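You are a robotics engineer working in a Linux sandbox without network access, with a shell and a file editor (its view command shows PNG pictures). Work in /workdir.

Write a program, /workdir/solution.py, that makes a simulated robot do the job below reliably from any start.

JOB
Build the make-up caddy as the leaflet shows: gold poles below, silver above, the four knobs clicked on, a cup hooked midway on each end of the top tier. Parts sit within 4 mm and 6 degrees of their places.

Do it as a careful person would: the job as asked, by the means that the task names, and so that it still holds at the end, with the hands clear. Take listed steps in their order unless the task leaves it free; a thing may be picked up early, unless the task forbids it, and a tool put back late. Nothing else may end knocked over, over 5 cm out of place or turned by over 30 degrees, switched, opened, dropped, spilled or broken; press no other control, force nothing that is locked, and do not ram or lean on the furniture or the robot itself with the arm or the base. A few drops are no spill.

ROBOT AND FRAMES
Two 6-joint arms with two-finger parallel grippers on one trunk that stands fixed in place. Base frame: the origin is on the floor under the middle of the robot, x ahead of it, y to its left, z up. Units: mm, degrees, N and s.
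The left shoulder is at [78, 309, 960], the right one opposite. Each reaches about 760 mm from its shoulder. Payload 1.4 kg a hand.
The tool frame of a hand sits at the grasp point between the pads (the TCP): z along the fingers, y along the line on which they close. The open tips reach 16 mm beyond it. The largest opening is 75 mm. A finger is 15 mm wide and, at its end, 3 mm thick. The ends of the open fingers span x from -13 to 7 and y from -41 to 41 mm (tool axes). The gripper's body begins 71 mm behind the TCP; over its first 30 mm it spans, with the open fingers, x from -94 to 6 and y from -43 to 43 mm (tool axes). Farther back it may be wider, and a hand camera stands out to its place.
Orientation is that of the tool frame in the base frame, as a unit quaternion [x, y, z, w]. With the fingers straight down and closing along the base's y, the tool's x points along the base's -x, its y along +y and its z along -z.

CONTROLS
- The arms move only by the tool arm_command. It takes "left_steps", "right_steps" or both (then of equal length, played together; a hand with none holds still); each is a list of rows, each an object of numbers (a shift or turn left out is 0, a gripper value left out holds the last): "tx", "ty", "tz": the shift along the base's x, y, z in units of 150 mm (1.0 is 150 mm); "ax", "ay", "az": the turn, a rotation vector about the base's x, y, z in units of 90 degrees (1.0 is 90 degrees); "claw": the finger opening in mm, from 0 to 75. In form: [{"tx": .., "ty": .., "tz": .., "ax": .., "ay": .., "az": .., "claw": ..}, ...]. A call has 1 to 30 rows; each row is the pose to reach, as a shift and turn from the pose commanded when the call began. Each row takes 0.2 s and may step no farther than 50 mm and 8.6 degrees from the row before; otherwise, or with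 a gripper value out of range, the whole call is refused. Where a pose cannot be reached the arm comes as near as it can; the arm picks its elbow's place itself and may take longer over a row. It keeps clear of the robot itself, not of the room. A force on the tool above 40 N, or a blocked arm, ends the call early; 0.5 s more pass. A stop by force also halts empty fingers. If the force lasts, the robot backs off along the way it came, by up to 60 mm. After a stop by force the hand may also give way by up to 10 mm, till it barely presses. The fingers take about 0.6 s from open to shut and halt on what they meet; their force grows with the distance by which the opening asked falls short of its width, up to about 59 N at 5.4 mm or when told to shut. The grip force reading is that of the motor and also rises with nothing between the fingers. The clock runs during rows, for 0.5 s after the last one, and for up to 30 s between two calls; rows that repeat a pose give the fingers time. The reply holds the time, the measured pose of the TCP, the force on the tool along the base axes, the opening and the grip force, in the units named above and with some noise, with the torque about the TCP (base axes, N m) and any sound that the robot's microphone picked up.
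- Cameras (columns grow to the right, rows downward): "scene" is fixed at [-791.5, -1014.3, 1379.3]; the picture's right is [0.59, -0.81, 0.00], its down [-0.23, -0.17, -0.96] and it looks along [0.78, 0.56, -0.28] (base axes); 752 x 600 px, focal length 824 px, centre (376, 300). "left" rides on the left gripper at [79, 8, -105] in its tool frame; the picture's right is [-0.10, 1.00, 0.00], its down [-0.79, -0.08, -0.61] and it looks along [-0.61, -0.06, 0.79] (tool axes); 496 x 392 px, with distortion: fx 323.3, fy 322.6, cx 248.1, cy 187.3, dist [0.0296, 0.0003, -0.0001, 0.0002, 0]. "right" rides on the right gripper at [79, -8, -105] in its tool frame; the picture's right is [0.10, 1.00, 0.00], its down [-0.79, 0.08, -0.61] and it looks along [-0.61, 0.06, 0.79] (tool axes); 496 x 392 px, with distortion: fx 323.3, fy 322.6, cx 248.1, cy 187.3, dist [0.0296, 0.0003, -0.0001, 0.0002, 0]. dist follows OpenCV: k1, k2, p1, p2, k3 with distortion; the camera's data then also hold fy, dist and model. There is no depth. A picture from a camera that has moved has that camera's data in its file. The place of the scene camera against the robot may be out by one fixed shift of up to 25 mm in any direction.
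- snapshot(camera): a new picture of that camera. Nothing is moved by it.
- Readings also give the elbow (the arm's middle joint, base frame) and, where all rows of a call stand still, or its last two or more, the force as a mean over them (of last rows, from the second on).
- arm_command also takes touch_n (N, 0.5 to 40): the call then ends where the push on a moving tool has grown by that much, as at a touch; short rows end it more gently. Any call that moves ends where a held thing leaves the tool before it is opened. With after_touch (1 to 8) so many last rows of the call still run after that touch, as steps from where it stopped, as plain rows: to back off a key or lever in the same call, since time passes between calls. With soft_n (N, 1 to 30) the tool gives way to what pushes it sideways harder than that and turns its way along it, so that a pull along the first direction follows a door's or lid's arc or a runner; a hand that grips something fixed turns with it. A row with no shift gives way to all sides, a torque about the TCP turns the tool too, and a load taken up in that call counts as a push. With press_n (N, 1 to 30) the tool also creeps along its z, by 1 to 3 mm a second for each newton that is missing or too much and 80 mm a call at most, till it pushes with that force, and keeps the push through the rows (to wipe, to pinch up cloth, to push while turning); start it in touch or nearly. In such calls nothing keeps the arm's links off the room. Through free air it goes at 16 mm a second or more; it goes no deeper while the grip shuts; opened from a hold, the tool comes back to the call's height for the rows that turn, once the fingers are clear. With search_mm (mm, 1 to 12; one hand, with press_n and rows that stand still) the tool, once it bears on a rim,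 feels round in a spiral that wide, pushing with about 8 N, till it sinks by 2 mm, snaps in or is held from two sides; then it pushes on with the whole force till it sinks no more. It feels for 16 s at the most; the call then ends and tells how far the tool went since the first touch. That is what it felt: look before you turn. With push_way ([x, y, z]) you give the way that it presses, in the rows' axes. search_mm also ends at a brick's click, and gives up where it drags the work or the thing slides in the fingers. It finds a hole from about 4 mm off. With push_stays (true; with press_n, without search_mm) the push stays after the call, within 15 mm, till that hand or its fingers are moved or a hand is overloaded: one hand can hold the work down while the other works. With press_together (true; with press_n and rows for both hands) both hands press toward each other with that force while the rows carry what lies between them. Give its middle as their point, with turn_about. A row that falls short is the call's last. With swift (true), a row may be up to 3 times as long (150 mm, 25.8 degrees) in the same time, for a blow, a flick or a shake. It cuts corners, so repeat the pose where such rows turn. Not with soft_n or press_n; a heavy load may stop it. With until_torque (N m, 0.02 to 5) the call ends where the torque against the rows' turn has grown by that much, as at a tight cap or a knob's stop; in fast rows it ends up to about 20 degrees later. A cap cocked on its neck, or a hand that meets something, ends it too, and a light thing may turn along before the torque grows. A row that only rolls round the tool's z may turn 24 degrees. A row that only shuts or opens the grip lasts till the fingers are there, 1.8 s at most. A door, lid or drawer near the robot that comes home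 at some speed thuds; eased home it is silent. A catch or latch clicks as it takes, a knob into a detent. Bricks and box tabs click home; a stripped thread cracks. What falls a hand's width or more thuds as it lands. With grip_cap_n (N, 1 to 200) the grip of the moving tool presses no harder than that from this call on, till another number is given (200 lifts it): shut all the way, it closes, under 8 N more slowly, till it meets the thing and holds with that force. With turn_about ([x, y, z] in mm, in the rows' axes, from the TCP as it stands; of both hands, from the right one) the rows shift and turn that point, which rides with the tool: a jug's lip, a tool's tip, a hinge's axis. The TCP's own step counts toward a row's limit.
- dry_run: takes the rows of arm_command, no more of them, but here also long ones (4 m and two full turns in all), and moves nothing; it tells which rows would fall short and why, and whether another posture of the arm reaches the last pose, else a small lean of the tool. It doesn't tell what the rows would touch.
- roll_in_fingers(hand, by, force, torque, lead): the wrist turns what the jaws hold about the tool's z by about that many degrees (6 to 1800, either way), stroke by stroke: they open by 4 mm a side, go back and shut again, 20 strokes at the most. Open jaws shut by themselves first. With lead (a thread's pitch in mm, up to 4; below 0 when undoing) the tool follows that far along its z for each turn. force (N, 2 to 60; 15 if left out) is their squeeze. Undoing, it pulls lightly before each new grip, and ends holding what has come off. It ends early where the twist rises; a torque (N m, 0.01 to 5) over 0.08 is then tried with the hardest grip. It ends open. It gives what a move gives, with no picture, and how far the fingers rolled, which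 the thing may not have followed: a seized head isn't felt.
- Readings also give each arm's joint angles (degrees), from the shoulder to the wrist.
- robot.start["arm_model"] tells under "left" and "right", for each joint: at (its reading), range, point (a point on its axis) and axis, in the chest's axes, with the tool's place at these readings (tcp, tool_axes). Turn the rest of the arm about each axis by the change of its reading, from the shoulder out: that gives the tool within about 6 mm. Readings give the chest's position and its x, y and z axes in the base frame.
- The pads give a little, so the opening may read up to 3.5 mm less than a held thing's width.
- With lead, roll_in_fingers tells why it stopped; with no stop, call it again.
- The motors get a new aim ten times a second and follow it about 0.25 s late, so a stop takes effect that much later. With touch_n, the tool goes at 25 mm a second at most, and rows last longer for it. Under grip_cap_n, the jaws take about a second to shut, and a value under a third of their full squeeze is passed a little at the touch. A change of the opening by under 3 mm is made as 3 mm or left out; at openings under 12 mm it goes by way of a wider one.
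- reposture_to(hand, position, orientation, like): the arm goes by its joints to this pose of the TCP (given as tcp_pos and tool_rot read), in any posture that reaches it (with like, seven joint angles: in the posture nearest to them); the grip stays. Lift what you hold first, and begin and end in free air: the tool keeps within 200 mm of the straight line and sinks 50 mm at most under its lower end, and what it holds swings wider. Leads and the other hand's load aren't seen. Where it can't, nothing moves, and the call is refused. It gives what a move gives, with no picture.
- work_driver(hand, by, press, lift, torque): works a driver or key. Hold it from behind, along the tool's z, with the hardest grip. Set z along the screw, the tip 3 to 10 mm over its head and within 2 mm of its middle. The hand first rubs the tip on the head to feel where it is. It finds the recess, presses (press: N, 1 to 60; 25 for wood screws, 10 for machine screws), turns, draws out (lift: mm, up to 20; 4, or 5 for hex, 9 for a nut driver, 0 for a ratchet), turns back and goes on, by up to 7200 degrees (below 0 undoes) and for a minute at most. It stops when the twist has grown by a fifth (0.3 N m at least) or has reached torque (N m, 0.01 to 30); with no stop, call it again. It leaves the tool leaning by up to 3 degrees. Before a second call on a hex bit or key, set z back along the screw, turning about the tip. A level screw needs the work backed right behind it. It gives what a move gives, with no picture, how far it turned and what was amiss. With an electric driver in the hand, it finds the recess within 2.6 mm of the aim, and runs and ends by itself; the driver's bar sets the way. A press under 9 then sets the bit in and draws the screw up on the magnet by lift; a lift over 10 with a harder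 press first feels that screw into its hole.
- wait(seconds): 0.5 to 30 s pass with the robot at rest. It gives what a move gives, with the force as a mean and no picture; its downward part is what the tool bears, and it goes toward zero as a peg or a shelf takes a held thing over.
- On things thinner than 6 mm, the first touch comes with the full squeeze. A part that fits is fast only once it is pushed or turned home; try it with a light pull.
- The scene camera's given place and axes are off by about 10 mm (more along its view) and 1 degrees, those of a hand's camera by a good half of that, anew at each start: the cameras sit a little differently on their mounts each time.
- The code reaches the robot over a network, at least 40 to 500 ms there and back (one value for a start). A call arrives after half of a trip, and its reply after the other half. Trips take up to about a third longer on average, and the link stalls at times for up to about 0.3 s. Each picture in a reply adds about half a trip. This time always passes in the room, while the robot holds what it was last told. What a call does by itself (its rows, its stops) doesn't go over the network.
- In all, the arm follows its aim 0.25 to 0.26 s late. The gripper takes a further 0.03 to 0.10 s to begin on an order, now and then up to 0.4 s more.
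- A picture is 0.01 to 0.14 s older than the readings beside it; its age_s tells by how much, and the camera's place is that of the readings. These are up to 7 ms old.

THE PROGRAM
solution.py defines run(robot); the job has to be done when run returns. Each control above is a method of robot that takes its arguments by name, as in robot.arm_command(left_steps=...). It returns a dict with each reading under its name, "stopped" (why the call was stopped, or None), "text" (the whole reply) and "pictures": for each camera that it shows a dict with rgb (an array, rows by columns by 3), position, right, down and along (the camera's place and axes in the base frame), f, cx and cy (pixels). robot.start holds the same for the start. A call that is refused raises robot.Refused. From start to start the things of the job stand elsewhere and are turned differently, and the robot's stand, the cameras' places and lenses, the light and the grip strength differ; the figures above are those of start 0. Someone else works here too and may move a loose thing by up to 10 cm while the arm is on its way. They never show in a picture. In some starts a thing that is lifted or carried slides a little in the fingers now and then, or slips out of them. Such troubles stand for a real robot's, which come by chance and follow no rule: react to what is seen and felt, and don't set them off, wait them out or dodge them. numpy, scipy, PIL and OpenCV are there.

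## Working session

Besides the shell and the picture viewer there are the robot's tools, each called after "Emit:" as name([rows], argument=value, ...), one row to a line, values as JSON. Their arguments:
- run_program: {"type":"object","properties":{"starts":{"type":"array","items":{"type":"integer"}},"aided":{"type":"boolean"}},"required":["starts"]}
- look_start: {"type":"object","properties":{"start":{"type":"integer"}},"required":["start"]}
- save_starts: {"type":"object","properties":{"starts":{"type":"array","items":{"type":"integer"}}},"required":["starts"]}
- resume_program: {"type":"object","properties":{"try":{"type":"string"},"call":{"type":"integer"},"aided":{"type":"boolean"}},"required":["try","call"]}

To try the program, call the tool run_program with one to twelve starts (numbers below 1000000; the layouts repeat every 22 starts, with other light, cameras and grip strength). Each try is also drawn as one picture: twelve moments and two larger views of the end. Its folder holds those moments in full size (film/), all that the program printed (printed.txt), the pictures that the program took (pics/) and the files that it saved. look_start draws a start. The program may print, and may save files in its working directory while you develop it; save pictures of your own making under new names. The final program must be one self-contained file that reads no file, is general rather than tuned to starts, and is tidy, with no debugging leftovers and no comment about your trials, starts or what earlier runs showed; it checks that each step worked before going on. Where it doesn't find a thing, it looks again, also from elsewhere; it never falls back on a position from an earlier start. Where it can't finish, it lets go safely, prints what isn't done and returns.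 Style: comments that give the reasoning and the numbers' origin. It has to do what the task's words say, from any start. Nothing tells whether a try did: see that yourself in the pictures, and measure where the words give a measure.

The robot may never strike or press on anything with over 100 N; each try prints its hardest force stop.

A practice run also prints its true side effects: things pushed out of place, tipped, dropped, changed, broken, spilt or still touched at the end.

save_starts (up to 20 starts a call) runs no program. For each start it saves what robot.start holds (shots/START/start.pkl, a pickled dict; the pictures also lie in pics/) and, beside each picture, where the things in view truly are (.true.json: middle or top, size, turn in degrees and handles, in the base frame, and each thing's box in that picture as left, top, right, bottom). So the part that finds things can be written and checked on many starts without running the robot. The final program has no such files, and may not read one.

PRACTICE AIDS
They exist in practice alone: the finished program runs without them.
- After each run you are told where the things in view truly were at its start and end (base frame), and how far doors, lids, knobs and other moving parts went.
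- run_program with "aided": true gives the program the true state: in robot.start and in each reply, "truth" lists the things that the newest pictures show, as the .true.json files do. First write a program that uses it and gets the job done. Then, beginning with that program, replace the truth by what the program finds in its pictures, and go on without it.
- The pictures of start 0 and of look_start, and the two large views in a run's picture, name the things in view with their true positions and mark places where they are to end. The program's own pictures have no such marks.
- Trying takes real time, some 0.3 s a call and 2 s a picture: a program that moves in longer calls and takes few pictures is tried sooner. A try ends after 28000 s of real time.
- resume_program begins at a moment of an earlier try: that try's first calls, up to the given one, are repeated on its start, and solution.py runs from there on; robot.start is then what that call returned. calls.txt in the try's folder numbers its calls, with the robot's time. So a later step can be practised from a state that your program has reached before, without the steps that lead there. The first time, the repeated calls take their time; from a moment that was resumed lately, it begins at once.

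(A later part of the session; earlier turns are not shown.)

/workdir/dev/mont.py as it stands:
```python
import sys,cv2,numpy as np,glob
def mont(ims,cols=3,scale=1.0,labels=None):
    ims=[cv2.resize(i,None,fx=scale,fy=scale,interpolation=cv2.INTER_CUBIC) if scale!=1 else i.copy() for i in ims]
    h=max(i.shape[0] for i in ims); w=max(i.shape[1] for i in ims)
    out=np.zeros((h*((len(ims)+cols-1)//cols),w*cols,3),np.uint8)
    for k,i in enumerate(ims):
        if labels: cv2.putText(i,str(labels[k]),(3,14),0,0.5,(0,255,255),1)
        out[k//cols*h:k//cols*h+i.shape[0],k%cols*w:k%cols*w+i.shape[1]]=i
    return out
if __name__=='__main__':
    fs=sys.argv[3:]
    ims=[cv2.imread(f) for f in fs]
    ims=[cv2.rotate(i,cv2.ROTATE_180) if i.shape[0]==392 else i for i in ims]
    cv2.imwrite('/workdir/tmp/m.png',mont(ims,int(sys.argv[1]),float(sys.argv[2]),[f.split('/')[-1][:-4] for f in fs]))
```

Emit:
run_program(starts=[1,2,3,8,11,12,16,18], aided=true)

```text
start 1: the program ran to its end; ended at 2005 s after 1324 calls; force stops 0; side effects: none; picture: runs/011_start1/film.png
truly, at the start (base frame, mm): pink caddy base middle [498.0, -82.0, 775.0], turned -92.0 degrees; white caddy tier middle [587.0, 155.0, 767.0], turned 92.0 degrees; white caddy tier middle [529.0, -348.0, 767.0], turned -92.0 degrees; long gold pole middle [349.0, 268.0, 813.0], turned -92.0 degrees; short silver pole middle [327.0, -421.0, 797.0], turned -92.0 degrees; long gold pole middle [348.0, 216.0, 813.0], turned -92.0 degrees; short silver pole middle [328.0, -369.0, 797.0], turned -92.0 degrees; long gold pole middle [346.0, 164.0, 813.0], turned -92.0 degrees; short silver pole middle [330.0, -317.0, 797.0], turned -92.0 degrees; long gold pole middle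 [344.0, 112.0, 813.0], turned -92.0 degrees; short silver pole middle [332.0, -265.0, 797.0], turned -92.0 degrees; pink hanging cup middle [417.0, 64.0, 776.0], turned 140.0 degrees; pink hanging cup middle [415.0, -330.0, 776.0], turned 18.0 degrees; pink ball knob middle [685.0, -12.0, 755.0], turned 51.0 degrees; pink ball knob middle [456.0, 230.0, 764.0], turned 154.0 degrees; pink ball knob middle [620.0, -171.0, 758.0], turned 7.0 degrees
truly, at the end (base frame, mm): pink caddy base middle [425.0, -16.0, 775.0], turned -91.0 degrees; white caddy tier middle [426.0, -16.0, 877.0], turned 89.0 degrees; white caddy tier middle [426.0, -17.0, 955.0], turned -91.0 degrees; long gold pole middle [475.0, 71.0, 833.0], turned -59.0 degrees; short silver pole middle [472.0, -106.0, 919.0], turned -91.0 degrees; long gold pole middle [379.0, 72.0, 833.0], turned -103.0 degrees; long gold pole middle [376.0, -104.0, 833.0], turned -80.0 degrees; short silver pole middle [379.0, 72.0, 919.0], turned -106.0 degrees; long gold pole middle [472.0, -106.0, 833.0], turned -125.0 degrees; short silver pole middle [376.0, -104.0, 919.0], turned -34.0 degrees; pink hanging cup middle [428.0, 96.0, 948.0], turned 179.0 degrees; pink hanging cup middle [409.0, -130.0, 948.0], turned -1.0 degrees; pink ball knob middle [472.0, -106.0, 973.0], turned 126.0 degrees; pink ball knob middle [476.0, 71.0, 973.0], turned -179.0 degrees; pink ball knob middle [376.0, -104.0, 973.0], turned -175.0 degrees; pink ball knob middle [379.0, 72.0, 973.0], turned -165.0 degrees
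filled 17 {'gold pole 1': 2, 'silver pole 4': 1, 'knob 2': 2, 'knob 3': 2, 'cup 1': 1} t 2004

start 2: the program ran to its end; ended at 1289 s after 865 calls; force stops 0; side effects: none; picture: runs/011_start2/film.png
truly, at the start (base frame, mm): pink caddy base middle [507.0, 22.0, 771.0], turned -179.0 degrees; white caddy tier middle [500.0, 259.0, 767.0], turned -91.0 degrees; white caddy tier middle [532.0, -325.0, 767.0], turned 89.0 degrees; short silver pole middle [289.0, -347.0, 797.0], turned -91.0 degrees; long gold pole middle [301.0, 291.0, 813.0], turned -91.0 degrees; short silver pole middle [290.0, -295.0, 797.0], turned -91.0 degrees; long gold pole middle [300.0, 239.0, 813.0], turned -91.0 degrees; short silver pole middle [291.0, -243.0, 797.0], turned -91.0 degrees; long gold pole middle [299.0, 187.0, 813.0], turned -91.0 degrees; short silver pole middle [292.0, -191.0, 797.0], turned -91.0 degrees; pink hanging cup middle [214.0, 240.0, 764.0], turned 71.0 degrees; pink hanging cup middle [355.0, -349.0, 776.0], turned 75.0 degrees; pink ball knob middle [364.0, 441.0, 755.0], turned -87.0 degrees; pink ball knob middle [382.0, 161.0, 764.0], turned 132.0 degrees; pink ball knob middle [607.0, -159.0, 755.0], turned 113.0 degrees; pink ball knob middle [360.0, -106.0, 764.0], turned 137.0 degrees
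truly, at the end (base frame, mm): pink caddy base middle [413.0, -8.0, 775.0], turned -90.0 degrees; white caddy tier middle [413.0, -8.0, 877.0], turned -90.0 degrees; white caddy tier middle [413.0, -8.0, 955.0], turned 90.0 degrees; long gold pole middle [365.0, 80.0, 833.0], turned -121.0 degrees; short silver pole middle [461.0, -96.0, 919.0], turned -120.0 degrees; long gold pole middle [365.0, -96.0, 833.0], turned -76.0 degrees; short silver pole middle [365.0, -96.0, 919.0], turned -135.0 degrees; long gold pole middle [462.0, 79.0, 833.0], turned -104.0 degrees; short silver pole middle [365.0, 80.0, 919.0], turned -47.0 degrees; long gold pole middle [461.0, -96.0, 833.0], turned -101.0 degrees; short silver pole middle [462.0, 79.0, 919.0], turned -75.0 degrees; pink hanging cup middle [413.0, 105.0, 948.0], turned -180.0 degrees; pink hanging cup middle [414.0, -122.0, 948.0], turned 0.0 degrees; pink ball knob middle [365.0, 80.0, 973.0], turned 172.0 degrees; pink ball knob middle [461.0, -96.0, 973.0], turned 178.0 degrees; pink ball knob middle [365.0, -96.0, 973.0], turned 129.0 degrees
filled 17 {'silver pole 2': 1, 'knob 4': 1} t 1288

start 3: the program ran to its end; ended at 1622 s after 920 calls; force stops 0; side effects: caddy cup1 is still touched; picture: runs/011_start3/film.png
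truly, at the start (base frame, mm): pink caddy base middle [505.0, 47.0, 775.0], turned 104.0 degrees; white caddy tier middle [662.0, 255.0, 766.0], turned -167.0 degrees; white caddy tier middle [620.0, -190.0, 767.0], turned -81.0 degrees; long gold pole middle [373.0, 395.0, 813.0], turned -87.0 degrees; short silver pole middle [407.0, -294.0, 797.0], turned -87.0 degrees; long gold pole middle [375.0, 343.0, 813.0], turned -87.0 degrees; short silver pole middle [405.0, -242.0, 797.0], turned -87.0 degrees; long gold pole middle [378.0, 292.0, 813.0], turned -87.0 degrees; short silver pole middle [402.0, -190.0, 797.0], turned -87.0 degrees; long gold pole middle [380.0, 240.0, 813.0], turned -87.0 degrees; short silver pole middle [399.0, -138.0, 797.0], turned -87.0 degrees; pink hanging cup middle [632.0, 132.0, 776.0], turned 61.0 degrees; pink hanging cup middle [458.0, -168.0, 776.0], turned 116.0 degrees; pink ball knob middle [409.0, 448.0, 754.0], turned 108.0 degrees; pink ball knob middle [452.0, 307.0, 764.0], turned -32.0 degrees; pink ball knob middle [382.0, -20.0, 764.0], turned -148.0 degrees
truly, at the end (base frame, mm): pink caddy base middle [428.0, 8.0, 775.0], turned 93.0 degrees; white caddy tier middle [428.0, 8.0, 955.0], turned -87.0 degrees; white caddy tier middle [428.0, 8.0, 877.0], turned -87.0 degrees; long gold pole middle [480.0, -77.0, 833.0], turned -92.0 degrees; short silver pole middle [480.0, -77.0, 919.0], turned -117.0 degrees; long gold pole middle [471.0, 98.0, 833.0], turned -43.0 degrees; short silver pole middle [471.0, 98.0, 919.0], turned -102.0 degrees; long gold pole middle [375.0, 93.0, 833.0], turned -102.0 degrees; short silver pole middle [376.0, 93.0, 919.0], turned -87.0 degrees; long gold pole middle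 [384.0, -83.0, 833.0], turned -73.0 degrees; short silver pole middle [384.0, -83.0, 919.0], turned -161.0 degrees; pink hanging cup middle [423.0, 121.0, 948.0], turned -177.0 degrees; pink hanging cup middle [254.0, -420.0, 995.0], turned -33.0 degrees; pink ball knob middle [409.0, 448.0, 754.0], turned 108.0 degrees; pink ball knob middle [452.0, 307.0, 764.0], turned -32.0 degrees; pink ball knob middle [466.0, -257.0, 764.0], turned 1.0 degrees
filled 12 {'base': 4, 'knob 1': 8, 'knob 2': 8, 'knob 3': 8, 'knob 4': 8, 'cup 1': 1, 'cup 2': 8, 'letting go': 2} t 1622

start 8: the program ran to its end; ended at 1251 s after 1117 calls; force stops 0; side effects: none; picture: runs/011_start8/film.png
truly, at the start (base frame, mm): pink caddy base middle [621.0, -58.0, 775.0], turned -9.0 degrees; white caddy tier middle [759.0, 192.0, 767.0], turned 152.0 degrees; white caddy tier middle [699.0, -309.0, 767.0], turned -72.0 degrees; long gold pole middle [475.0, 316.0, 813.0], turned -89.0 degrees; short silver pole middle [484.0, -374.0, 797.0], turned -89.0 degrees; long gold pole middle [476.0, 264.0, 813.0], turned -89.0 degrees; short silver pole middle [483.0, -322.0, 797.0], turned -89.0 degrees; long gold pole middle [476.0, 212.0, 813.0], turned -89.0 degrees; short silver pole middle [482.0, -270.0, 797.0], turned -89.0 degrees; long gold pole middle [477.0, 160.0, 813.0], turned -89.0 degrees; short silver pole middle [482.0, -218.0, 797.0], turned -89.0 degrees; pink hanging cup middle [554.0, 305.0, 776.0], turned 107.0 degrees; pink hanging cup middle [558.0, -260.0, 776.0], turned -59.0 degrees; pink ball knob middle [589.0, 179.0, 764.0], turned -29.0 degrees; pink ball knob middle [435.0, 223.0, 764.0], turned -68.0 degrees; pink ball knob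 middle [508.0, -166.0, 764.0], turned 164.0 degrees
truly, at the end (base frame, mm): pink caddy base middle [494.0, 8.0, 775.0], turned -89.0 degrees; white caddy tier middle [494.0, 8.0, 955.0], turned 91.0 degrees; white caddy tier middle [495.0, 8.0, 877.0], turned -89.0 degrees; long gold pole middle [541.0, 96.0, 833.0], turned -78.0 degrees; short silver pole middle [544.0, -79.0, 919.0], turned -101.0 degrees; long gold pole middle [445.0, 95.0, 833.0], turned -31.0 degrees; short silver pole middle [541.0, 96.0, 919.0], turned -90.0 degrees; long gold pole middle [447.0, -81.0, 833.0], turned -91.0 degrees; short silver pole middle [446.0, 95.0, 919.0], turned -104.0 degrees; long gold pole middle [544.0, -79.0, 833.0], turned -131.0 degrees; short silver pole middle [447.0, -81.0, 919.0], turned -123.0 degrees; pink hanging cup middle [492.0, 121.0, 948.0], turned -179.0 degrees; pink hanging cup middle [496.0, -105.0, 948.0], turned 1.0 degrees; pink ball knob middle [544.0, -79.0, 973.0], turned -174.0 degrees; pink ball knob middle [541.0, 96.0, 973.0], turned -171.0 degrees; pink ball knob middle [447.0, -80.0, 973.0], turned -140.0 degrees
filled 17 {'gold pole 1': 1, 'knob 1': 1, 'knob 3': 2, 'knob 4': 2} t 1251

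start 11: the program ran to its end; ended at 1490 s after 880 calls; force stops 0; side effects: none; picture: runs/011_start11/film.png
truly, at the start (base frame, mm): pink caddy base middle [598.0, -116.0, 775.0], turned -113.0 degrees; white caddy tier middle [695.0, 195.0, 767.0], turned 9.0 degrees; white caddy tier middle [658.0, -387.0, 767.0], turned -91.0 degrees; long gold pole middle [472.0, 228.0, 813.0], turned -91.0 degrees; short silver pole middle [456.0, -462.0, 797.0], turned -91.0 degrees; long gold pole middle [471.0, 176.0, 813.0], turned -91.0 degrees; short silver pole middle [457.0, -410.0, 797.0], turned -91.0 degrees; long gold pole middle [469.0, 124.0, 813.0], turned -91.0 degrees; short silver pole middle [458.0, -358.0, 797.0], turned -91.0 degrees; long gold pole middle [468.0, 72.0, 813.0], turned -91.0 degrees; short silver pole middle [459.0, -306.0, 797.0], turned -91.0 degrees; pink hanging cup middle [538.0, 156.0, 776.0], turned 142.0 degrees; pink hanging cup middle [510.0, -409.0, 776.0], turned -36.0 degrees; pink ball knob middle [661.0, 32.0, 764.0], turned 16.0 degrees; pink ball knob middle [521.0, 69.0, 764.0], turned 122.0 degrees; pink ball knob middle [441.0, -215.0, 764.0], turned -145.0 degrees
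truly, at the end (base frame, mm): pink caddy base middle [482.0, -64.0, 775.0], turned -91.0 degrees; white caddy tier middle [482.0, -64.0, 955.0], turned -91.0 degrees; white caddy tier middle [482.0, -64.0, 877.0], turned -91.0 degrees; long gold pole middle [531.0, 23.0, 833.0], turned -61.0 degrees; short silver pole middle [528.0, -154.0, 919.0], turned -120.0 degrees; long gold pole middle [435.0, 24.0, 833.0], turned -47.0 degrees; short silver pole middle [531.0, 23.0, 919.0], turned -75.0 degrees; long gold pole middle [432.0, -151.0, 833.0], turned -74.0 degrees; short silver pole middle [435.0, 24.0, 919.0], turned -89.0 degrees; short silver pole middle [432.0, -151.0, 919.0], turned -120.0 degrees; pink hanging cup middle [486.0, 49.0, 948.0], turned 179.0 degrees; pink hanging cup middle [479.0, -178.0, 948.0], turned -1.0 degrees; pink ball knob middle [528.0, -154.0, 973.0], turned 157.0 degrees; pink ball knob middle [531.0, 22.0, 973.0], turned 170.0 degrees; pink ball knob middle [432.0, -151.0, 973.0], turned 180.0 degrees; pink ball knob middle [435.0, 24.0, 973.0], turned -162.0 degrees
filled 17 {'base': 2, 'knob 3': 1, 'knob 4': 1} t 1490

start 12: the program ran to its end; ended at 1366 s after 908 calls; force stops 0; side effects: none; picture: runs/011_start12/film.png
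truly, at the start (base frame, mm): pink caddy base middle [554.0, -17.0, 775.0], turned 131.0 degrees; white caddy tier middle [505.0, 316.0, 767.0], turned -98.0 degrees; white caddy tier middle [562.0, -280.0, 767.0], turned -76.0 degrees; long gold pole middle [380.0, 353.0, 813.0], turned -89.0 degrees; short silver pole middle [392.0, -337.0, 797.0], turned -89.0 degrees; long gold pole middle [381.0, 301.0, 813.0], turned -89.0 degrees; short silver pole middle [391.0, -285.0, 797.0], turned -89.0 degrees; long gold pole middle [382.0, 249.0, 813.0], turned -89.0 degrees; short silver pole middle [390.0, -233.0, 797.0], turned -89.0 degrees; long gold pole middle [383.0, 197.0, 813.0], turned -89.0 degrees; short silver pole middle [389.0, -181.0, 797.0], turned -89.0 degrees; pink hanging cup middle [674.0, 136.0, 773.0], turned 88.0 degrees; pink hanging cup middle [444.0, -236.0, 776.0], turned -89.0 degrees; pink ball knob middle [375.0, 143.0, 764.0], turned 150.0 degrees; pink ball knob middle [602.0, 140.0, 764.0], turned 123.0 degrees; pink ball knob middle [417.0, -133.0, 764.0], turned 151.0 degrees
truly, at the end (base frame, mm): pink caddy base middle [417.0, 27.0, 775.0], turned 91.0 degrees; white caddy tier middle [417.0, 28.0, 877.0], turned -89.0 degrees; white caddy tier middle [417.0, 28.0, 955.0], turned -89.0 degrees; long gold pole middle [463.0, 117.0, 833.0], turned -46.0 degrees; short silver pole middle [467.0, -60.0, 919.0], turned -118.0 degrees; long gold pole middle [367.0, 115.0, 833.0], turned -105.0 degrees; short silver pole middle [367.0, 115.0, 919.0], turned -90.0 degrees; long gold pole middle [371.0, -62.0, 833.0], turned -89.0 degrees; short silver pole middle [371.0, -62.0, 919.0], turned -88.0 degrees; short silver pole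 middle [463.0, 117.0, 919.0], turned -73.0 degrees; pink hanging cup middle [414.0, 141.0, 948.0], turned -179.0 degrees; pink hanging cup middle [419.0, -86.0, 948.0], turned 1.0 degrees; pink ball knob middle [467.0, -60.0, 973.0], turned -117.0 degrees; pink ball knob middle [367.0, 115.0, 973.0], turned 159.0 degrees; pink ball knob middle [463.0, 117.0, 973.0], turned -166.0 degrees; pink ball knob middle [371.0, -62.0, 973.0], turned -111.0 degrees
filled 17 {'knob 2': 1, 'knob 3': 2} t 1365

start 16: the program ran to its end; ended at 5639 s after 2633 calls; force stops 8, the hardest at 58 N; side effects: none; picture: runs/011_start16/film.png
truly, at the start (base frame, mm): pink caddy base middle [462.0, -132.0, 775.0], turned 77.0 degrees; white caddy tier middle [569.0, 142.0, 767.0], turned -83.0 degrees; white caddy tier middle [552.0, -405.0, 767.0], turned -81.0 degrees; long gold pole middle [352.0, 243.0, 813.0], turned -92.0 degrees; short silver pole middle [326.0, -446.0, 797.0], turned -92.0 degrees; long gold pole middle [350.0, 191.0, 813.0], turned -92.0 degrees; short silver pole middle [328.0, -394.0, 797.0], turned -92.0 degrees; long gold pole middle [348.0, 139.0, 813.0], turned -92.0 degrees; short silver pole middle [330.0, -342.0, 797.0], turned -92.0 degrees; long gold pole middle [346.0, 87.0, 813.0], turned -92.0 degrees; short silver pole middle [332.0, -290.0, 797.0], turned -92.0 degrees; pink hanging cup middle [426.0, 196.0, 776.0], turned -72.0 degrees; pink hanging cup middle [422.0, -363.0, 776.0], turned -169.0 degrees; pink ball knob middle [714.0, 8.0, 755.0], turned -120.0 degrees; pink ball knob middle [263.0, 132.0, 755.0], turned 47.0 degrees; pink ball knob middle [425.0, -300.0, 764.0], turned 91.0 degrees
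truly, at the end (base frame, mm): pink caddy base middle [563.0, 74.0, 814.0], turned -162.0 degrees; white caddy tier middle [595.0, -24.0, 814.0], turned 18.0 degrees; white caddy tier middle [545.0, 378.0, 795.0], turned -68.0 degrees; long gold pole middle [497.0, -9.0, 765.0], turned 17.0 degrees; short silver pole middle [647.0, -73.0, 755.0], turned 84.0 degrees; long gold pole middle [665.0, 46.0, 765.0], turned 18.0 degrees; long gold pole middle [498.0, -9.0, 861.0], turned 18.0 degrees; short silver pole middle [371.0, 196.0, 761.0], turned -1.0 degrees; long gold pole middle [665.0, 45.0, 861.0], turned 18.0 degrees; short silver pole middle [410.0, 335.0, 783.0], turned 86.0 degrees; pink hanging cup middle [421.0, 336.0, 767.0], turned -128.0 degrees; pink hanging cup middle [435.0, -360.0, 776.0], turned -169.0 degrees; pink ball knob middle [714.0, 8.0, 755.0], turned -120.0 degrees; pink ball knob middle [532.0, -470.0, 763.0], turned 117.0 degrees; pink ball knob middle [562.0, 469.0, 837.0], turned -94.0 degrees; green work board middle [454.0, -106.0, 758.0], turned -92.0 degrees
filled 12 {'knob 1': 8, 'knob 2': 8, 'knob 4': 8, 'cup 1': 8, 'cup 2': 8} t 5639

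start 18: the program ran to its end; ended at 4271 s after 2056 calls; force stops 10, the hardest at 48 N; side effects: caddy knob1 on the floor; caddy knob3 on the floor; caddy tier0 is still touched; caddy tier1 is still touched; caddy long0 is still touched; caddy short2 is still touched; picture: runs/011_start18/film.png
truly, at the start (base frame, mm): pink caddy base middle [499.0, 97.0, 775.0], turned 43.0 degrees; white caddy tier middle [482.0, 324.0, 767.0], turned -90.0 degrees; white caddy tier middle [466.0, -277.0, 767.0], turned 91.0 degrees; long gold pole middle [282.0, 405.0, 813.0], turned -90.0 degrees; short silver pole middle [279.0, -285.0, 797.0], turned -90.0 degrees; long gold pole middle [282.0, 353.0, 813.0], turned -90.0 degrees; short silver pole middle [279.0, -233.0, 797.0], turned -90.0 degrees; long gold pole middle [282.0, 301.0, 813.0], turned -90.0 degrees; short silver pole middle [280.0, -181.0, 797.0], turned -90.0 degrees; long gold pole middle [281.0, 249.0, 813.0], turned -90.0 degrees; short silver pole middle [280.0, -129.0, 797.0], turned -90.0 degrees; pink hanging cup middle [357.0, 265.0, 776.0], turned 90.0 degrees; pink hanging cup middle [359.0, -201.0, 776.0], turned 0.0 degrees; pink ball knob middle [387.0, 413.0, 764.0], turned 75.0 degrees; pink ball knob middle [241.0, 130.0, 763.0], turned -130.0 degrees; pink ball knob middle [318.0, -126.0, 764.0], turned -1.0 degrees
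truly, at the end (base frame, mm): pink caddy base middle [470.0, -236.0, 771.0], turned -138.0 degrees; white caddy tier middle [203.0, -293.0, 833.0], turned 0.0 degrees; long gold pole middle [263.0, -429.0, 1009.0], turned 108.0 degrees; short silver pole middle [295.0, -341.0, 794.0], turned 68.0 degrees; short silver pole middle [298.0, -294.0, 761.0], turned 162.0 degrees; short silver pole middle [118.0, -137.0, 863.0], turned 120.0 degrees; long gold pole middle [311.0, -152.0, 761.0], turned 158.0 degrees; short silver pole middle [517.0, -19.0, 761.0], turned 114.0 degrees; pink hanging cup middle [359.0, 265.0, 776.0], turned 91.0 degrees; pink hanging cup middle [362.0, -223.0, 776.0], turned 43.0 degrees; pink ball knob middle [422.0, 339.0, 763.0], turned -16.0 degrees; pink ball knob middle [360.0, 404.0, 763.0], turned 117.0 degrees
filled 0 {'gold pole 1': 8, 'gold pole 3': 1, 'knob 1': 5, 'knob 2': 2, 'knob 3': 4, 'silver pole 1': 1, 'lower tier': 1, 'gold pole 4': 1, 'gold pole 2': 3, 'base': 8, 'letting go': 2} t 4270
```

```bash
cd /workdir/runs; for s in 1 2 3 8 11 12 16 18; do echo "--- $s"; grep TROUBLE 011_start$s/log.txt | cut -c1-110 | head -14; grep done 011_start$s/log.txt | tail -1; done
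```

```text
--- 1
121 231 TROUBLE gold pole 1 the knob has moved
133 246 TROUBLE gold pole 1 the grip missed the knob
638 860 TROUBLE silver pole 4 the silver pole does not go home
810 1071 TROUBLE knob 2 the knob is not where it was
830 1141 TROUBLE knob 2 the knob has shifted in the fingers
978 1398 TROUBLE knob 3 the knob does not go home
1011 1445 TROUBLE knob 3 the knob is not where it was
1192 1768 TROUBLE cup 1 the cup does not go home
1324 2004 done leaving cpu 643.53
--- 2
361 483 TROUBLE silver pole 2 the hand does not get down to the silver pole
727 1034 TROUBLE knob 4 the knob has moved
865 1288 done leaving cpu 370.28
--- 3
76 165 TROUBLE base the knob has shifted in the fingers
77 165 TROUBLE base no grasp brings the knob to its place
78 165 TROUBLE base no grasp brings the knob to its place
79 165 TROUBLE base no grasp brings the knob to its place
533 686 TROUBLE knob 1 no grasp brings the knob to its place
534 686 TROUBLE knob 1 no grasp brings the knob to its place
535 686 TROUBLE knob 1 no grasp brings the knob to its place
536 686 TROUBLE knob 1 no grasp brings the knob to its place
537 686 TROUBLE knob 1 no grasp brings the knob to its place
538 686 TROUBLE knob 1 no grasp brings the knob to its place
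539 686 TROUBLE knob 1 no grasp brings the knob to its place
540 686 TROUBLE knob 1 no grasp brings the knob to its place
541 686 TROUBLE knob 2 no grasp brings the knob to its place
542 686 TROUBLE knob 2 no grasp brings the knob to its place
920 1622 done leaving cpu 1308.60
--- 8
175 208 TROUBLE gold pole 1 the gold pole does not go home
685 743 TROUBLE knob 1 the knob does not go home
853 907 TROUBLE knob 3 the knob has shifted in the fingers
875 936 TROUBLE knob 3 the knob has shifted in the fingers
954 1024 TROUBLE knob 4 the knob has shifted in the fingers
981 1053 TROUBLE knob 4 the knob has shifted in the fingers
1117 1251 done leaving cpu 301.07
--- 11
46 102 TROUBLE base the knob has moved
63 129 TROUBLE base the knob has shifted in the fingers
642 1053 TROUBLE knob 3 the knob has shifted in the fingers
727 1211 TROUBLE knob 4 the knob has shifted in the fingers
880 1490 done leaving cpu 297.80
--- 12
563 796 TROUBLE knob 2 the knob has shifted in the fingers
642 918 TROUBLE knob 3 the knob has shifted in the fingers
645 931 TROUBLE knob 3 the knob slipped out of the right hand
908 1365 done leaving cpu 341.79
--- 16
617 799 TROUBLE knob 1 the knob does not go home
690 890 TROUBLE knob 1 the right arm was stopped: stopped in row 6 (right hand): the arm was blocked; the comm
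731 1023 TROUBLE knob 1 the knob slipped out of the right hand
802 1188 TROUBLE knob 1 the knob slipped out of the right hand
865 1355 TROUBLE knob 1 the knob has shifted in the fingers
1003 1519 TROUBLE knob 2 the knob does not go home
1030 1542 TROUBLE knob 2 the knob has shifted in the fingers
1036 1554 TROUBLE knob 2 the knob slipped out of the right hand
1099 1689 TROUBLE knob 2 the knob has shifted in the fingers
1243 1945 TROUBLE knob 4 no knob is to be found
1268 1989 TROUBLE knob 4 no knob is to be found
1308 2121 TROUBLE knob 4 no knob is to be found
1333 2164 TROUBLE knob 4 no knob is to be found
1366 2287 TROUBLE knob 4 no knob is to be found
2633 5639 done leaving cpu 10380.86
--- 18
171 236 TROUBLE gold pole 1 the gold pole does not go home
346 502 TROUBLE gold pole 3 the gold pole does not go home
723 990 TROUBLE knob 1 the knob has shifted in the fingers
807 1115 TROUBLE knob 2 the knob has shifted in the fingers
852 1168 TROUBLE knob 2 the knob has shifted in the fingers
909 1249 TROUBLE knob 3 the left arm was stopped: stopped in row 12 (left hand): the force on the tool passed 
912 1253 TROUBLE knob 3 the left arm was stopped: stopped in row 9 (left hand): the force on the tool passed i
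915 1257 TROUBLE knob 3 the left arm was stopped: stopped in row 9 (left hand): the force on the tool passed i
921 1266 TROUBLE knob 3 no free way for the left arm
1004 1563 TROUBLE knob 1 the knob is not where it was
1008 1576 TROUBLE knob 1 the right arm was stopped: stopped in row 5 (right hand): the force on the tool passe
1017 1591 TROUBLE knob 1 the right arm was stopped: stopped in row 5 (right hand): the force on the tool passe
1127 1962 TROUBLE knob 1 the right arm was stopped: stopped in row 6 (right hand): the force on the tool passe
1176 2145 TROUBLE silver pole 1 the right arm was stopped: stopped in row 12 (right hand): the force on the to
2056 4270 done leaving cpu 5028.42
```

```bash
cd /workdir
cd runs; grep -n "knob 1" 011_start16/log.txt | head -3; awk '$1>=548 && $1<=692' 011_start16/log.txt | grep -v "merit" | cut -c1-190 | head -120
```

```text
680:515 671 == knob 1
833:617 799 TROUBLE knob 1 the knob does not go home
834:618 799 done knob 1 cpu 195.07
549 737     look ((knob 0.70) (tier 0.80))
549 737   hover [-2.1 0.4 3.0 0.4 -1.4 -0.9]
552 739     look ((knob 0.73) (tier 0.71))
552 739   gap 12 [1.5 0.1 22.0 0.8 -0.5 -0.0] [0.2 -0.6 -0.4 0.5 -0.4 -0.0]
556 741     refit tier 0.56 0.70
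556 741     look ((knob 0.74) (tier 0.70))
556 741   gap 3 [0.4 -1.9 14.2 -0.7 0.1 -0.0] [-0.8 -2.2 -0.4 -0.6 0.6 -0.0]
560 744     refit tier 0.56 0.70
560 744     look ((knob 0.83) (tier 0.70))
560 744   gap 3 [7.9 0.9 14.8 0.6 -2.5 -0.0] [6.0 -0.2 0.3 0.5 -1.3 -0.0]
564 748     look ((knob 0.79) (tier 0.75))
564 748   gap 3 [2.4 1.3 15.1 0.8 -0.8 -0.0] [0.3 0.4 0.3 0.6 -0.3 -0.0]
567 751   push [1.8 -0.7 -0.9 -0.0 -0.7 0.1] 991.86 [-0.3 0.6 7.2] 4.17 
568 752   push [2.7 0.3 -1.0 0.2 -1.7 0.5] 990.92 [0.0 0.3 9.5] 8.25 
569 753   eased [-0.5 -0.1 15.0 0.1 -0.3 -0.0] [1.1 -0.2 4.5] False 
573 755     refit tier 0.45 0.68
573 755     look ((knob 0.93) (tier 0.68))
573 755   hover [-0.7 0.4 2.7 0.5 -7.4 -1.0]
577 759     look ((knob 0.79) (tier 0.57))
577 759   gap 12 [-0.6 0.3 19.9 0.1 0.6 -0.0] [0.4 -0.8 -0.3 -0.1 -0.2 0.0]
581 764     refit tier 0.49 0.68
581 764     look ((knob 0.91) (tier 0.68))
581 764   gap 3 [11.0 3.8 14.5 -0.1 -0.8 -0.0] [8.0 2.2 0.6 -0.2 0.2 -0.0]
585 768     look ((knob 0.92) (tier 0.52))
585 768   gap 3 [2.1 2.1 14.5 0.2 -0.9 -0.0] [0.0 -0.4 -0.1 0.0 -0.1 -0.0]
588 773   push [2.1 1.3 -1.6 0.2 -1.3 0.4] 993.60 [0.8 0.2 5.6] 3.52 
589 774   push [2.2 1.6 -0.7 0.2 -1.4 0.2] 993.05 [0.0 0.1 5.3] 7.98 
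590 775   push [3.5 1.2 -1.2 0.4 -1.5 0.2] 992.05 [0.0 -0.9 9.9] 12.01 
591 776   eased [0.3 2.2 13.9 0.4 -1.0 -0.0] [1.6 -0.1 3.3] False 
595 778     refit tier 0.44 0.65
595 778     look ((knob 0.89) (tier 0.65))
595 778   hover [-0.9 0.6 2.7 0.6 -7.0 -1.3]
598 781     look ((knob 0.86) (tier 0.68))
598 781   gap 12 [-2.6 -2.2 22.1 0.0 0.1 -0.0] [-0.3 0.0 0.3 0.0 -0.0 0.0]
602 784     look ((knob 0.86) (tier 0.58))
602 784   gap 3 [0.4 -3.0 14.0 0.1 -0.8 0.0] [-1.1 -1.4 0.3 0.0 0.0 -0.0]
606 789     refit tier 0.49 0.63
606 789     look ((knob 0.89) (tier 0.63))
606 789   gap 3 [-3.7 -5.6 14.5 -0.1 -1.9 0.0] [-4.1 -3.2 1.1 -0.3 -1.4 -0.0]
610 792     look ((knob 0.90) (tier 0.65))
610 792   gap 3 [0.7 -1.0 14.5 0.3 -0.6 -0.0] [0.2 -0.4 0.1 0.1 -0.1 -0.0]
613 795   push [2.0 1.4 -0.9 0.3 -1.2 0.1] 993.81 [-0.3 -1.7 7.9] 4.25 
614 796   push [2.8 1.8 -0.6 0.6 -1.2 0.4] 993.37 [-0.3 -1.2 10.1] 8.75 
615 797   eased [-1.3 -0.8 13.9 0.0 -0.1 -0.0] [-0.4 -1.3 5.0] False 
617 799 TROUBLE knob 1 the knob does not go home
618 799 done knob 1 cpu 195.07
619 801 == knob 1
619 801  direct (0.19) right
619 801   watch -0.08 174 [6.5 224.0 79.8]
621 806     refit tier 0.58 0.84
621 806     look ((tier 0.84))
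624 810     look ((knob 0.63) (tier 0.76))
624 810   hover [-0.6 0.0 0.5 0.2 0.1 0.0]
628 812     look ((knob 0.59) (tier 0.67))
628 812   gap 12 [-0.7 0.2 20.0 0.3 -0.0 -0.0] [-0.3 -0.3 -0.6 0.2 -0.1 -0.0]
632 818     refit tier 0.49 0.91
632 818     look ((knob 0.60) (tier 0.91))
632 818   gap 3 [1.8 -4.7 14.6 1.3 -0.6 -0.0] [-0.6 -5.2 -1.0 0.8 0.5 0.0]
636 821     look ((knob 0.59) (tier 0.62))
636 821   gap 3 [1.4 -0.4 14.8 0.0 -0.7 0.0] [-0.1 -0.3 0.5 0.1 -0.2 0.0]
639 827   push [2.7 0.2 -0.7 0.5 -1.0 -0.0] 994.12 [-1.3 -1.1 6.1] 4.47 
640 828   push [2.9 1.6 -0.7 0.5 -1.2 0.2] 993.70 [-2.1 -1.5 6.8] 9.01 
641 829   eased [2.4 0.3 14.5 0.4 -0.6 -0.0] [-1.1 -0.9 3.3] False 
645 831     look ((knob 0.63) (tier 0.86))
645 831   hover [-0.4 0.4 0.4 1.7 0.3 0.5]
649 834     look ((knob 0.57) (tier 0.85))
649 834   gap 12 [-0.9 -0.1 21.1 0.1 0.2 -0.0] [-0.2 -0.4 -0.2 0.0 -0.1 -0.0]
653 839     look ((knob 0.57) (tier 0.70))
653 839   gap 3 [1.7 0.0 14.2 0.0 -0.8 0.0] [-0.4 0.2 0.5 0.1 -0.1 -0.0]
656 846   push [1.5 1.0 -0.6 0.2 -0.7 -0.0] 994.31 [-1.4 -0.5 4.0] 4.57 
657 847   push [2.4 1.1 -0.8 0.5 -1.1 0.1] 993.64 [-1.1 0.1 4.8] 8.92 
658 848   eased [0.9 1.6 14.3 0.0 -0.1 -0.0] [1.0 0.5 -0.4] False 
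662 850     look ((knob 0.57) (tier 0.83))
662 850   hover [-1.3 0.6 0.4 3.3 3.6 1.7]
665 855     look ((knob 0.55) (tier 0.76))
665 855   gap 12 [0.7 -0.2 20.8 -0.2 0.8 0.0] [-0.4 0.2 -0.5 -0.3 0.6 0.0]
669 860     refit knob 0.55 0.67
669 860     look ((knob 0.67) (tier 0.80))
669 860   gap 3 [-7.3 -0.8 12.0 -3.3 11.0 -0.0] [-8.7 -1.4 0.0 -3.3 11.1 -0.0]
673 864     look ((knob 0.57) (tier 0.80))
673 864   gap 3 [0.0 -0.1 9.3 0.2 -0.8 -0.0] [-0.3 -0.3 -1.3 0.2 -1.3 0.0]
677 870     look ((knob 0.66) (tier 0.86))
677 870   gap 3 [2.1 0.4 13.5 0.2 -1.0 -0.0] [-0.5 0.3 -0.1 0.1 -0.4 -0.0]
680 873   push [-1.2 -0.9 -4.8 -0.0 0.2 0.0] 986.65 [-0.9 0.4 1.7] 0.12 
681 874   push [-0.5 0.6 -3.7 -0.0 0.2 0.0] 982.89 [0.5 -0.2 1.1] 1.34 
682 875   push [0.8 1.0 -1.6 0.3 -0.8 0.1] 981.25 [-1.7 -0.1 2.2] 4.76 
683 876   push [2.9 0.7 -0.6 0.7 -1.5 -0.0] 980.80 [-1.2 0.7 2.8] 9.28 
684 879   push [1.6 0.6 -2.9 0.0 0.0 0.0] 978.22 [-0.8 -1.0 6.3] 32.40 
685 881   push [0.7 0.0 -2.6 -0.2 0.2 0.0] 975.58 [-0.6 -0.2 8.9] 45.21 
686 883   push [2.6 0.5 -1.6 -0.2 0.6 -0.1] 973.94 [-1.5 -0.6 14.0] 59.00 
687 885   push [0.8 0.9 -4.0 -0.2 -0.0 0.0] 969.86 [-0.9 0.5 16.9] 70.36 
688 886   push [3.9 1.7 -5.1 -0.6 0.8 -0.1] 964.71 [-2.3 -1.7 17.9] 80.52 
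689 889   push [2.9 -0.4 -1.5 0.1 -0.4 -0.0] 963.05 [-2.9 -0.8 21.5] 94.34 
690 890 TROUBLE knob 1 the right arm was stopped: stopped in row 6 (right hand): the arm was blocked; the commanded pose is now the measured one
691 890 done knob 1 cpu 223.83
```

```bash
cd /workdir/runs; awk '$1>=515 && $1<=549' 011_start16/log.txt | cut -c1-170 | head -40; ls 011_start16/ov | awk '$1>="0520" && $1<="0600"' | tr '\n' ' '; cd 011_start16/ov; python3 /workdir/dev/mont.py 1 0.9 0552.jpg 0560.jpg 0573.jpg
```

```text
515 671 done upper tier cpu 156.95
515 671 == knob 1
515 671  direct (1.58 0.75) right
519 683       merit knob 0.77 77 0.92
519 683     look ((knob 0.74))
519 683   pick knob [-1.2 -0.5 0.1 -0.0 -0.0 -0.1]
522 685       merit knob 0.71 87 0.90
522 685     look ((knob 0.69))
522 685   pick knob [-0.7 -0.5 0.2 0.0 -0.0 -0.2]
523 687   at [0.1 0.3 -0.7 0.3 0.0 0.1] [-0.6 0.2 1.2]
524 688   width 19.10 21
527 690       merit knob 0.66 71 0.91
527 690     look ((knob 0.64))
527 690   held [0.1 0.3 0.4 0.1 -0.8 -0.9] 19.10
527 690   watch -0.20 157 [-51.7 168.9 86.5]
529 695       merit tier 0.95 148 1.00
529 695     look ((tier 0.92))
533 725       merit knob 0.61 70 0.90
533 725       merit tier 0.88 66 1.00
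533 725     look ((knob 0.60) (tier 0.83))
533 725   hover [-1.2 0.3 1.5 0.2 0.5 -1.0]
536 726       merit knob 0.80 71 0.90
536 726       merit tier 0.84 112 1.00
536 726     look ((knob 0.77) (tier 0.81))
536 726   gap 12 [1.0 -0.1 22.8 -0.4 -0.4 0.0] [0.3 0.7 0.2 -0.1 0.1 0.0]
540 729       merit knob 0.84 45 0.86
540 729       merit tier 0.80 114 1.00
540 729     look ((knob 0.78) (tier 0.77))
540 729   gap 3 [0.9 1.1 14.9 1.0 -1.0 -0.0] [-0.4 0.2 0.4 0.6 -0.5 -0.0]
543 733   push [1.5 -0.0 -0.8 0.1 -1.0 0.3] 992.42 [-1.3 0.2 5.4] 4.27 
544 734   push [2.3 0.6 -0.7 0.2 -1.6 0.3] 991.84 [-1.0 -0.8 7.4] 8.69 
545 735   eased [1.0 0.7 14.5 0.1 -0.6 -0.0] [0.9 -0.6 2.7] False 
549 737       merit knob 0.72 69 0.91
549 737       merit tier 0.83 112 1.00
549 737     look ((knob 0.70) (tier 0.80))
549 737   hover [-2.1 0.4 3.0 0.4 -1.4 -0.9]
0522.jpg 0527.jpg 0529.jpg 0533.jpg 0536.jpg 0540.jpg 0549.jpg 0552.jpg 0556.jpg 0560.jpg 0564.jpg 0573.jpg 0577.jpg 0581.jpg 0585.jpg 0595.jpg 0598.jpg 
```

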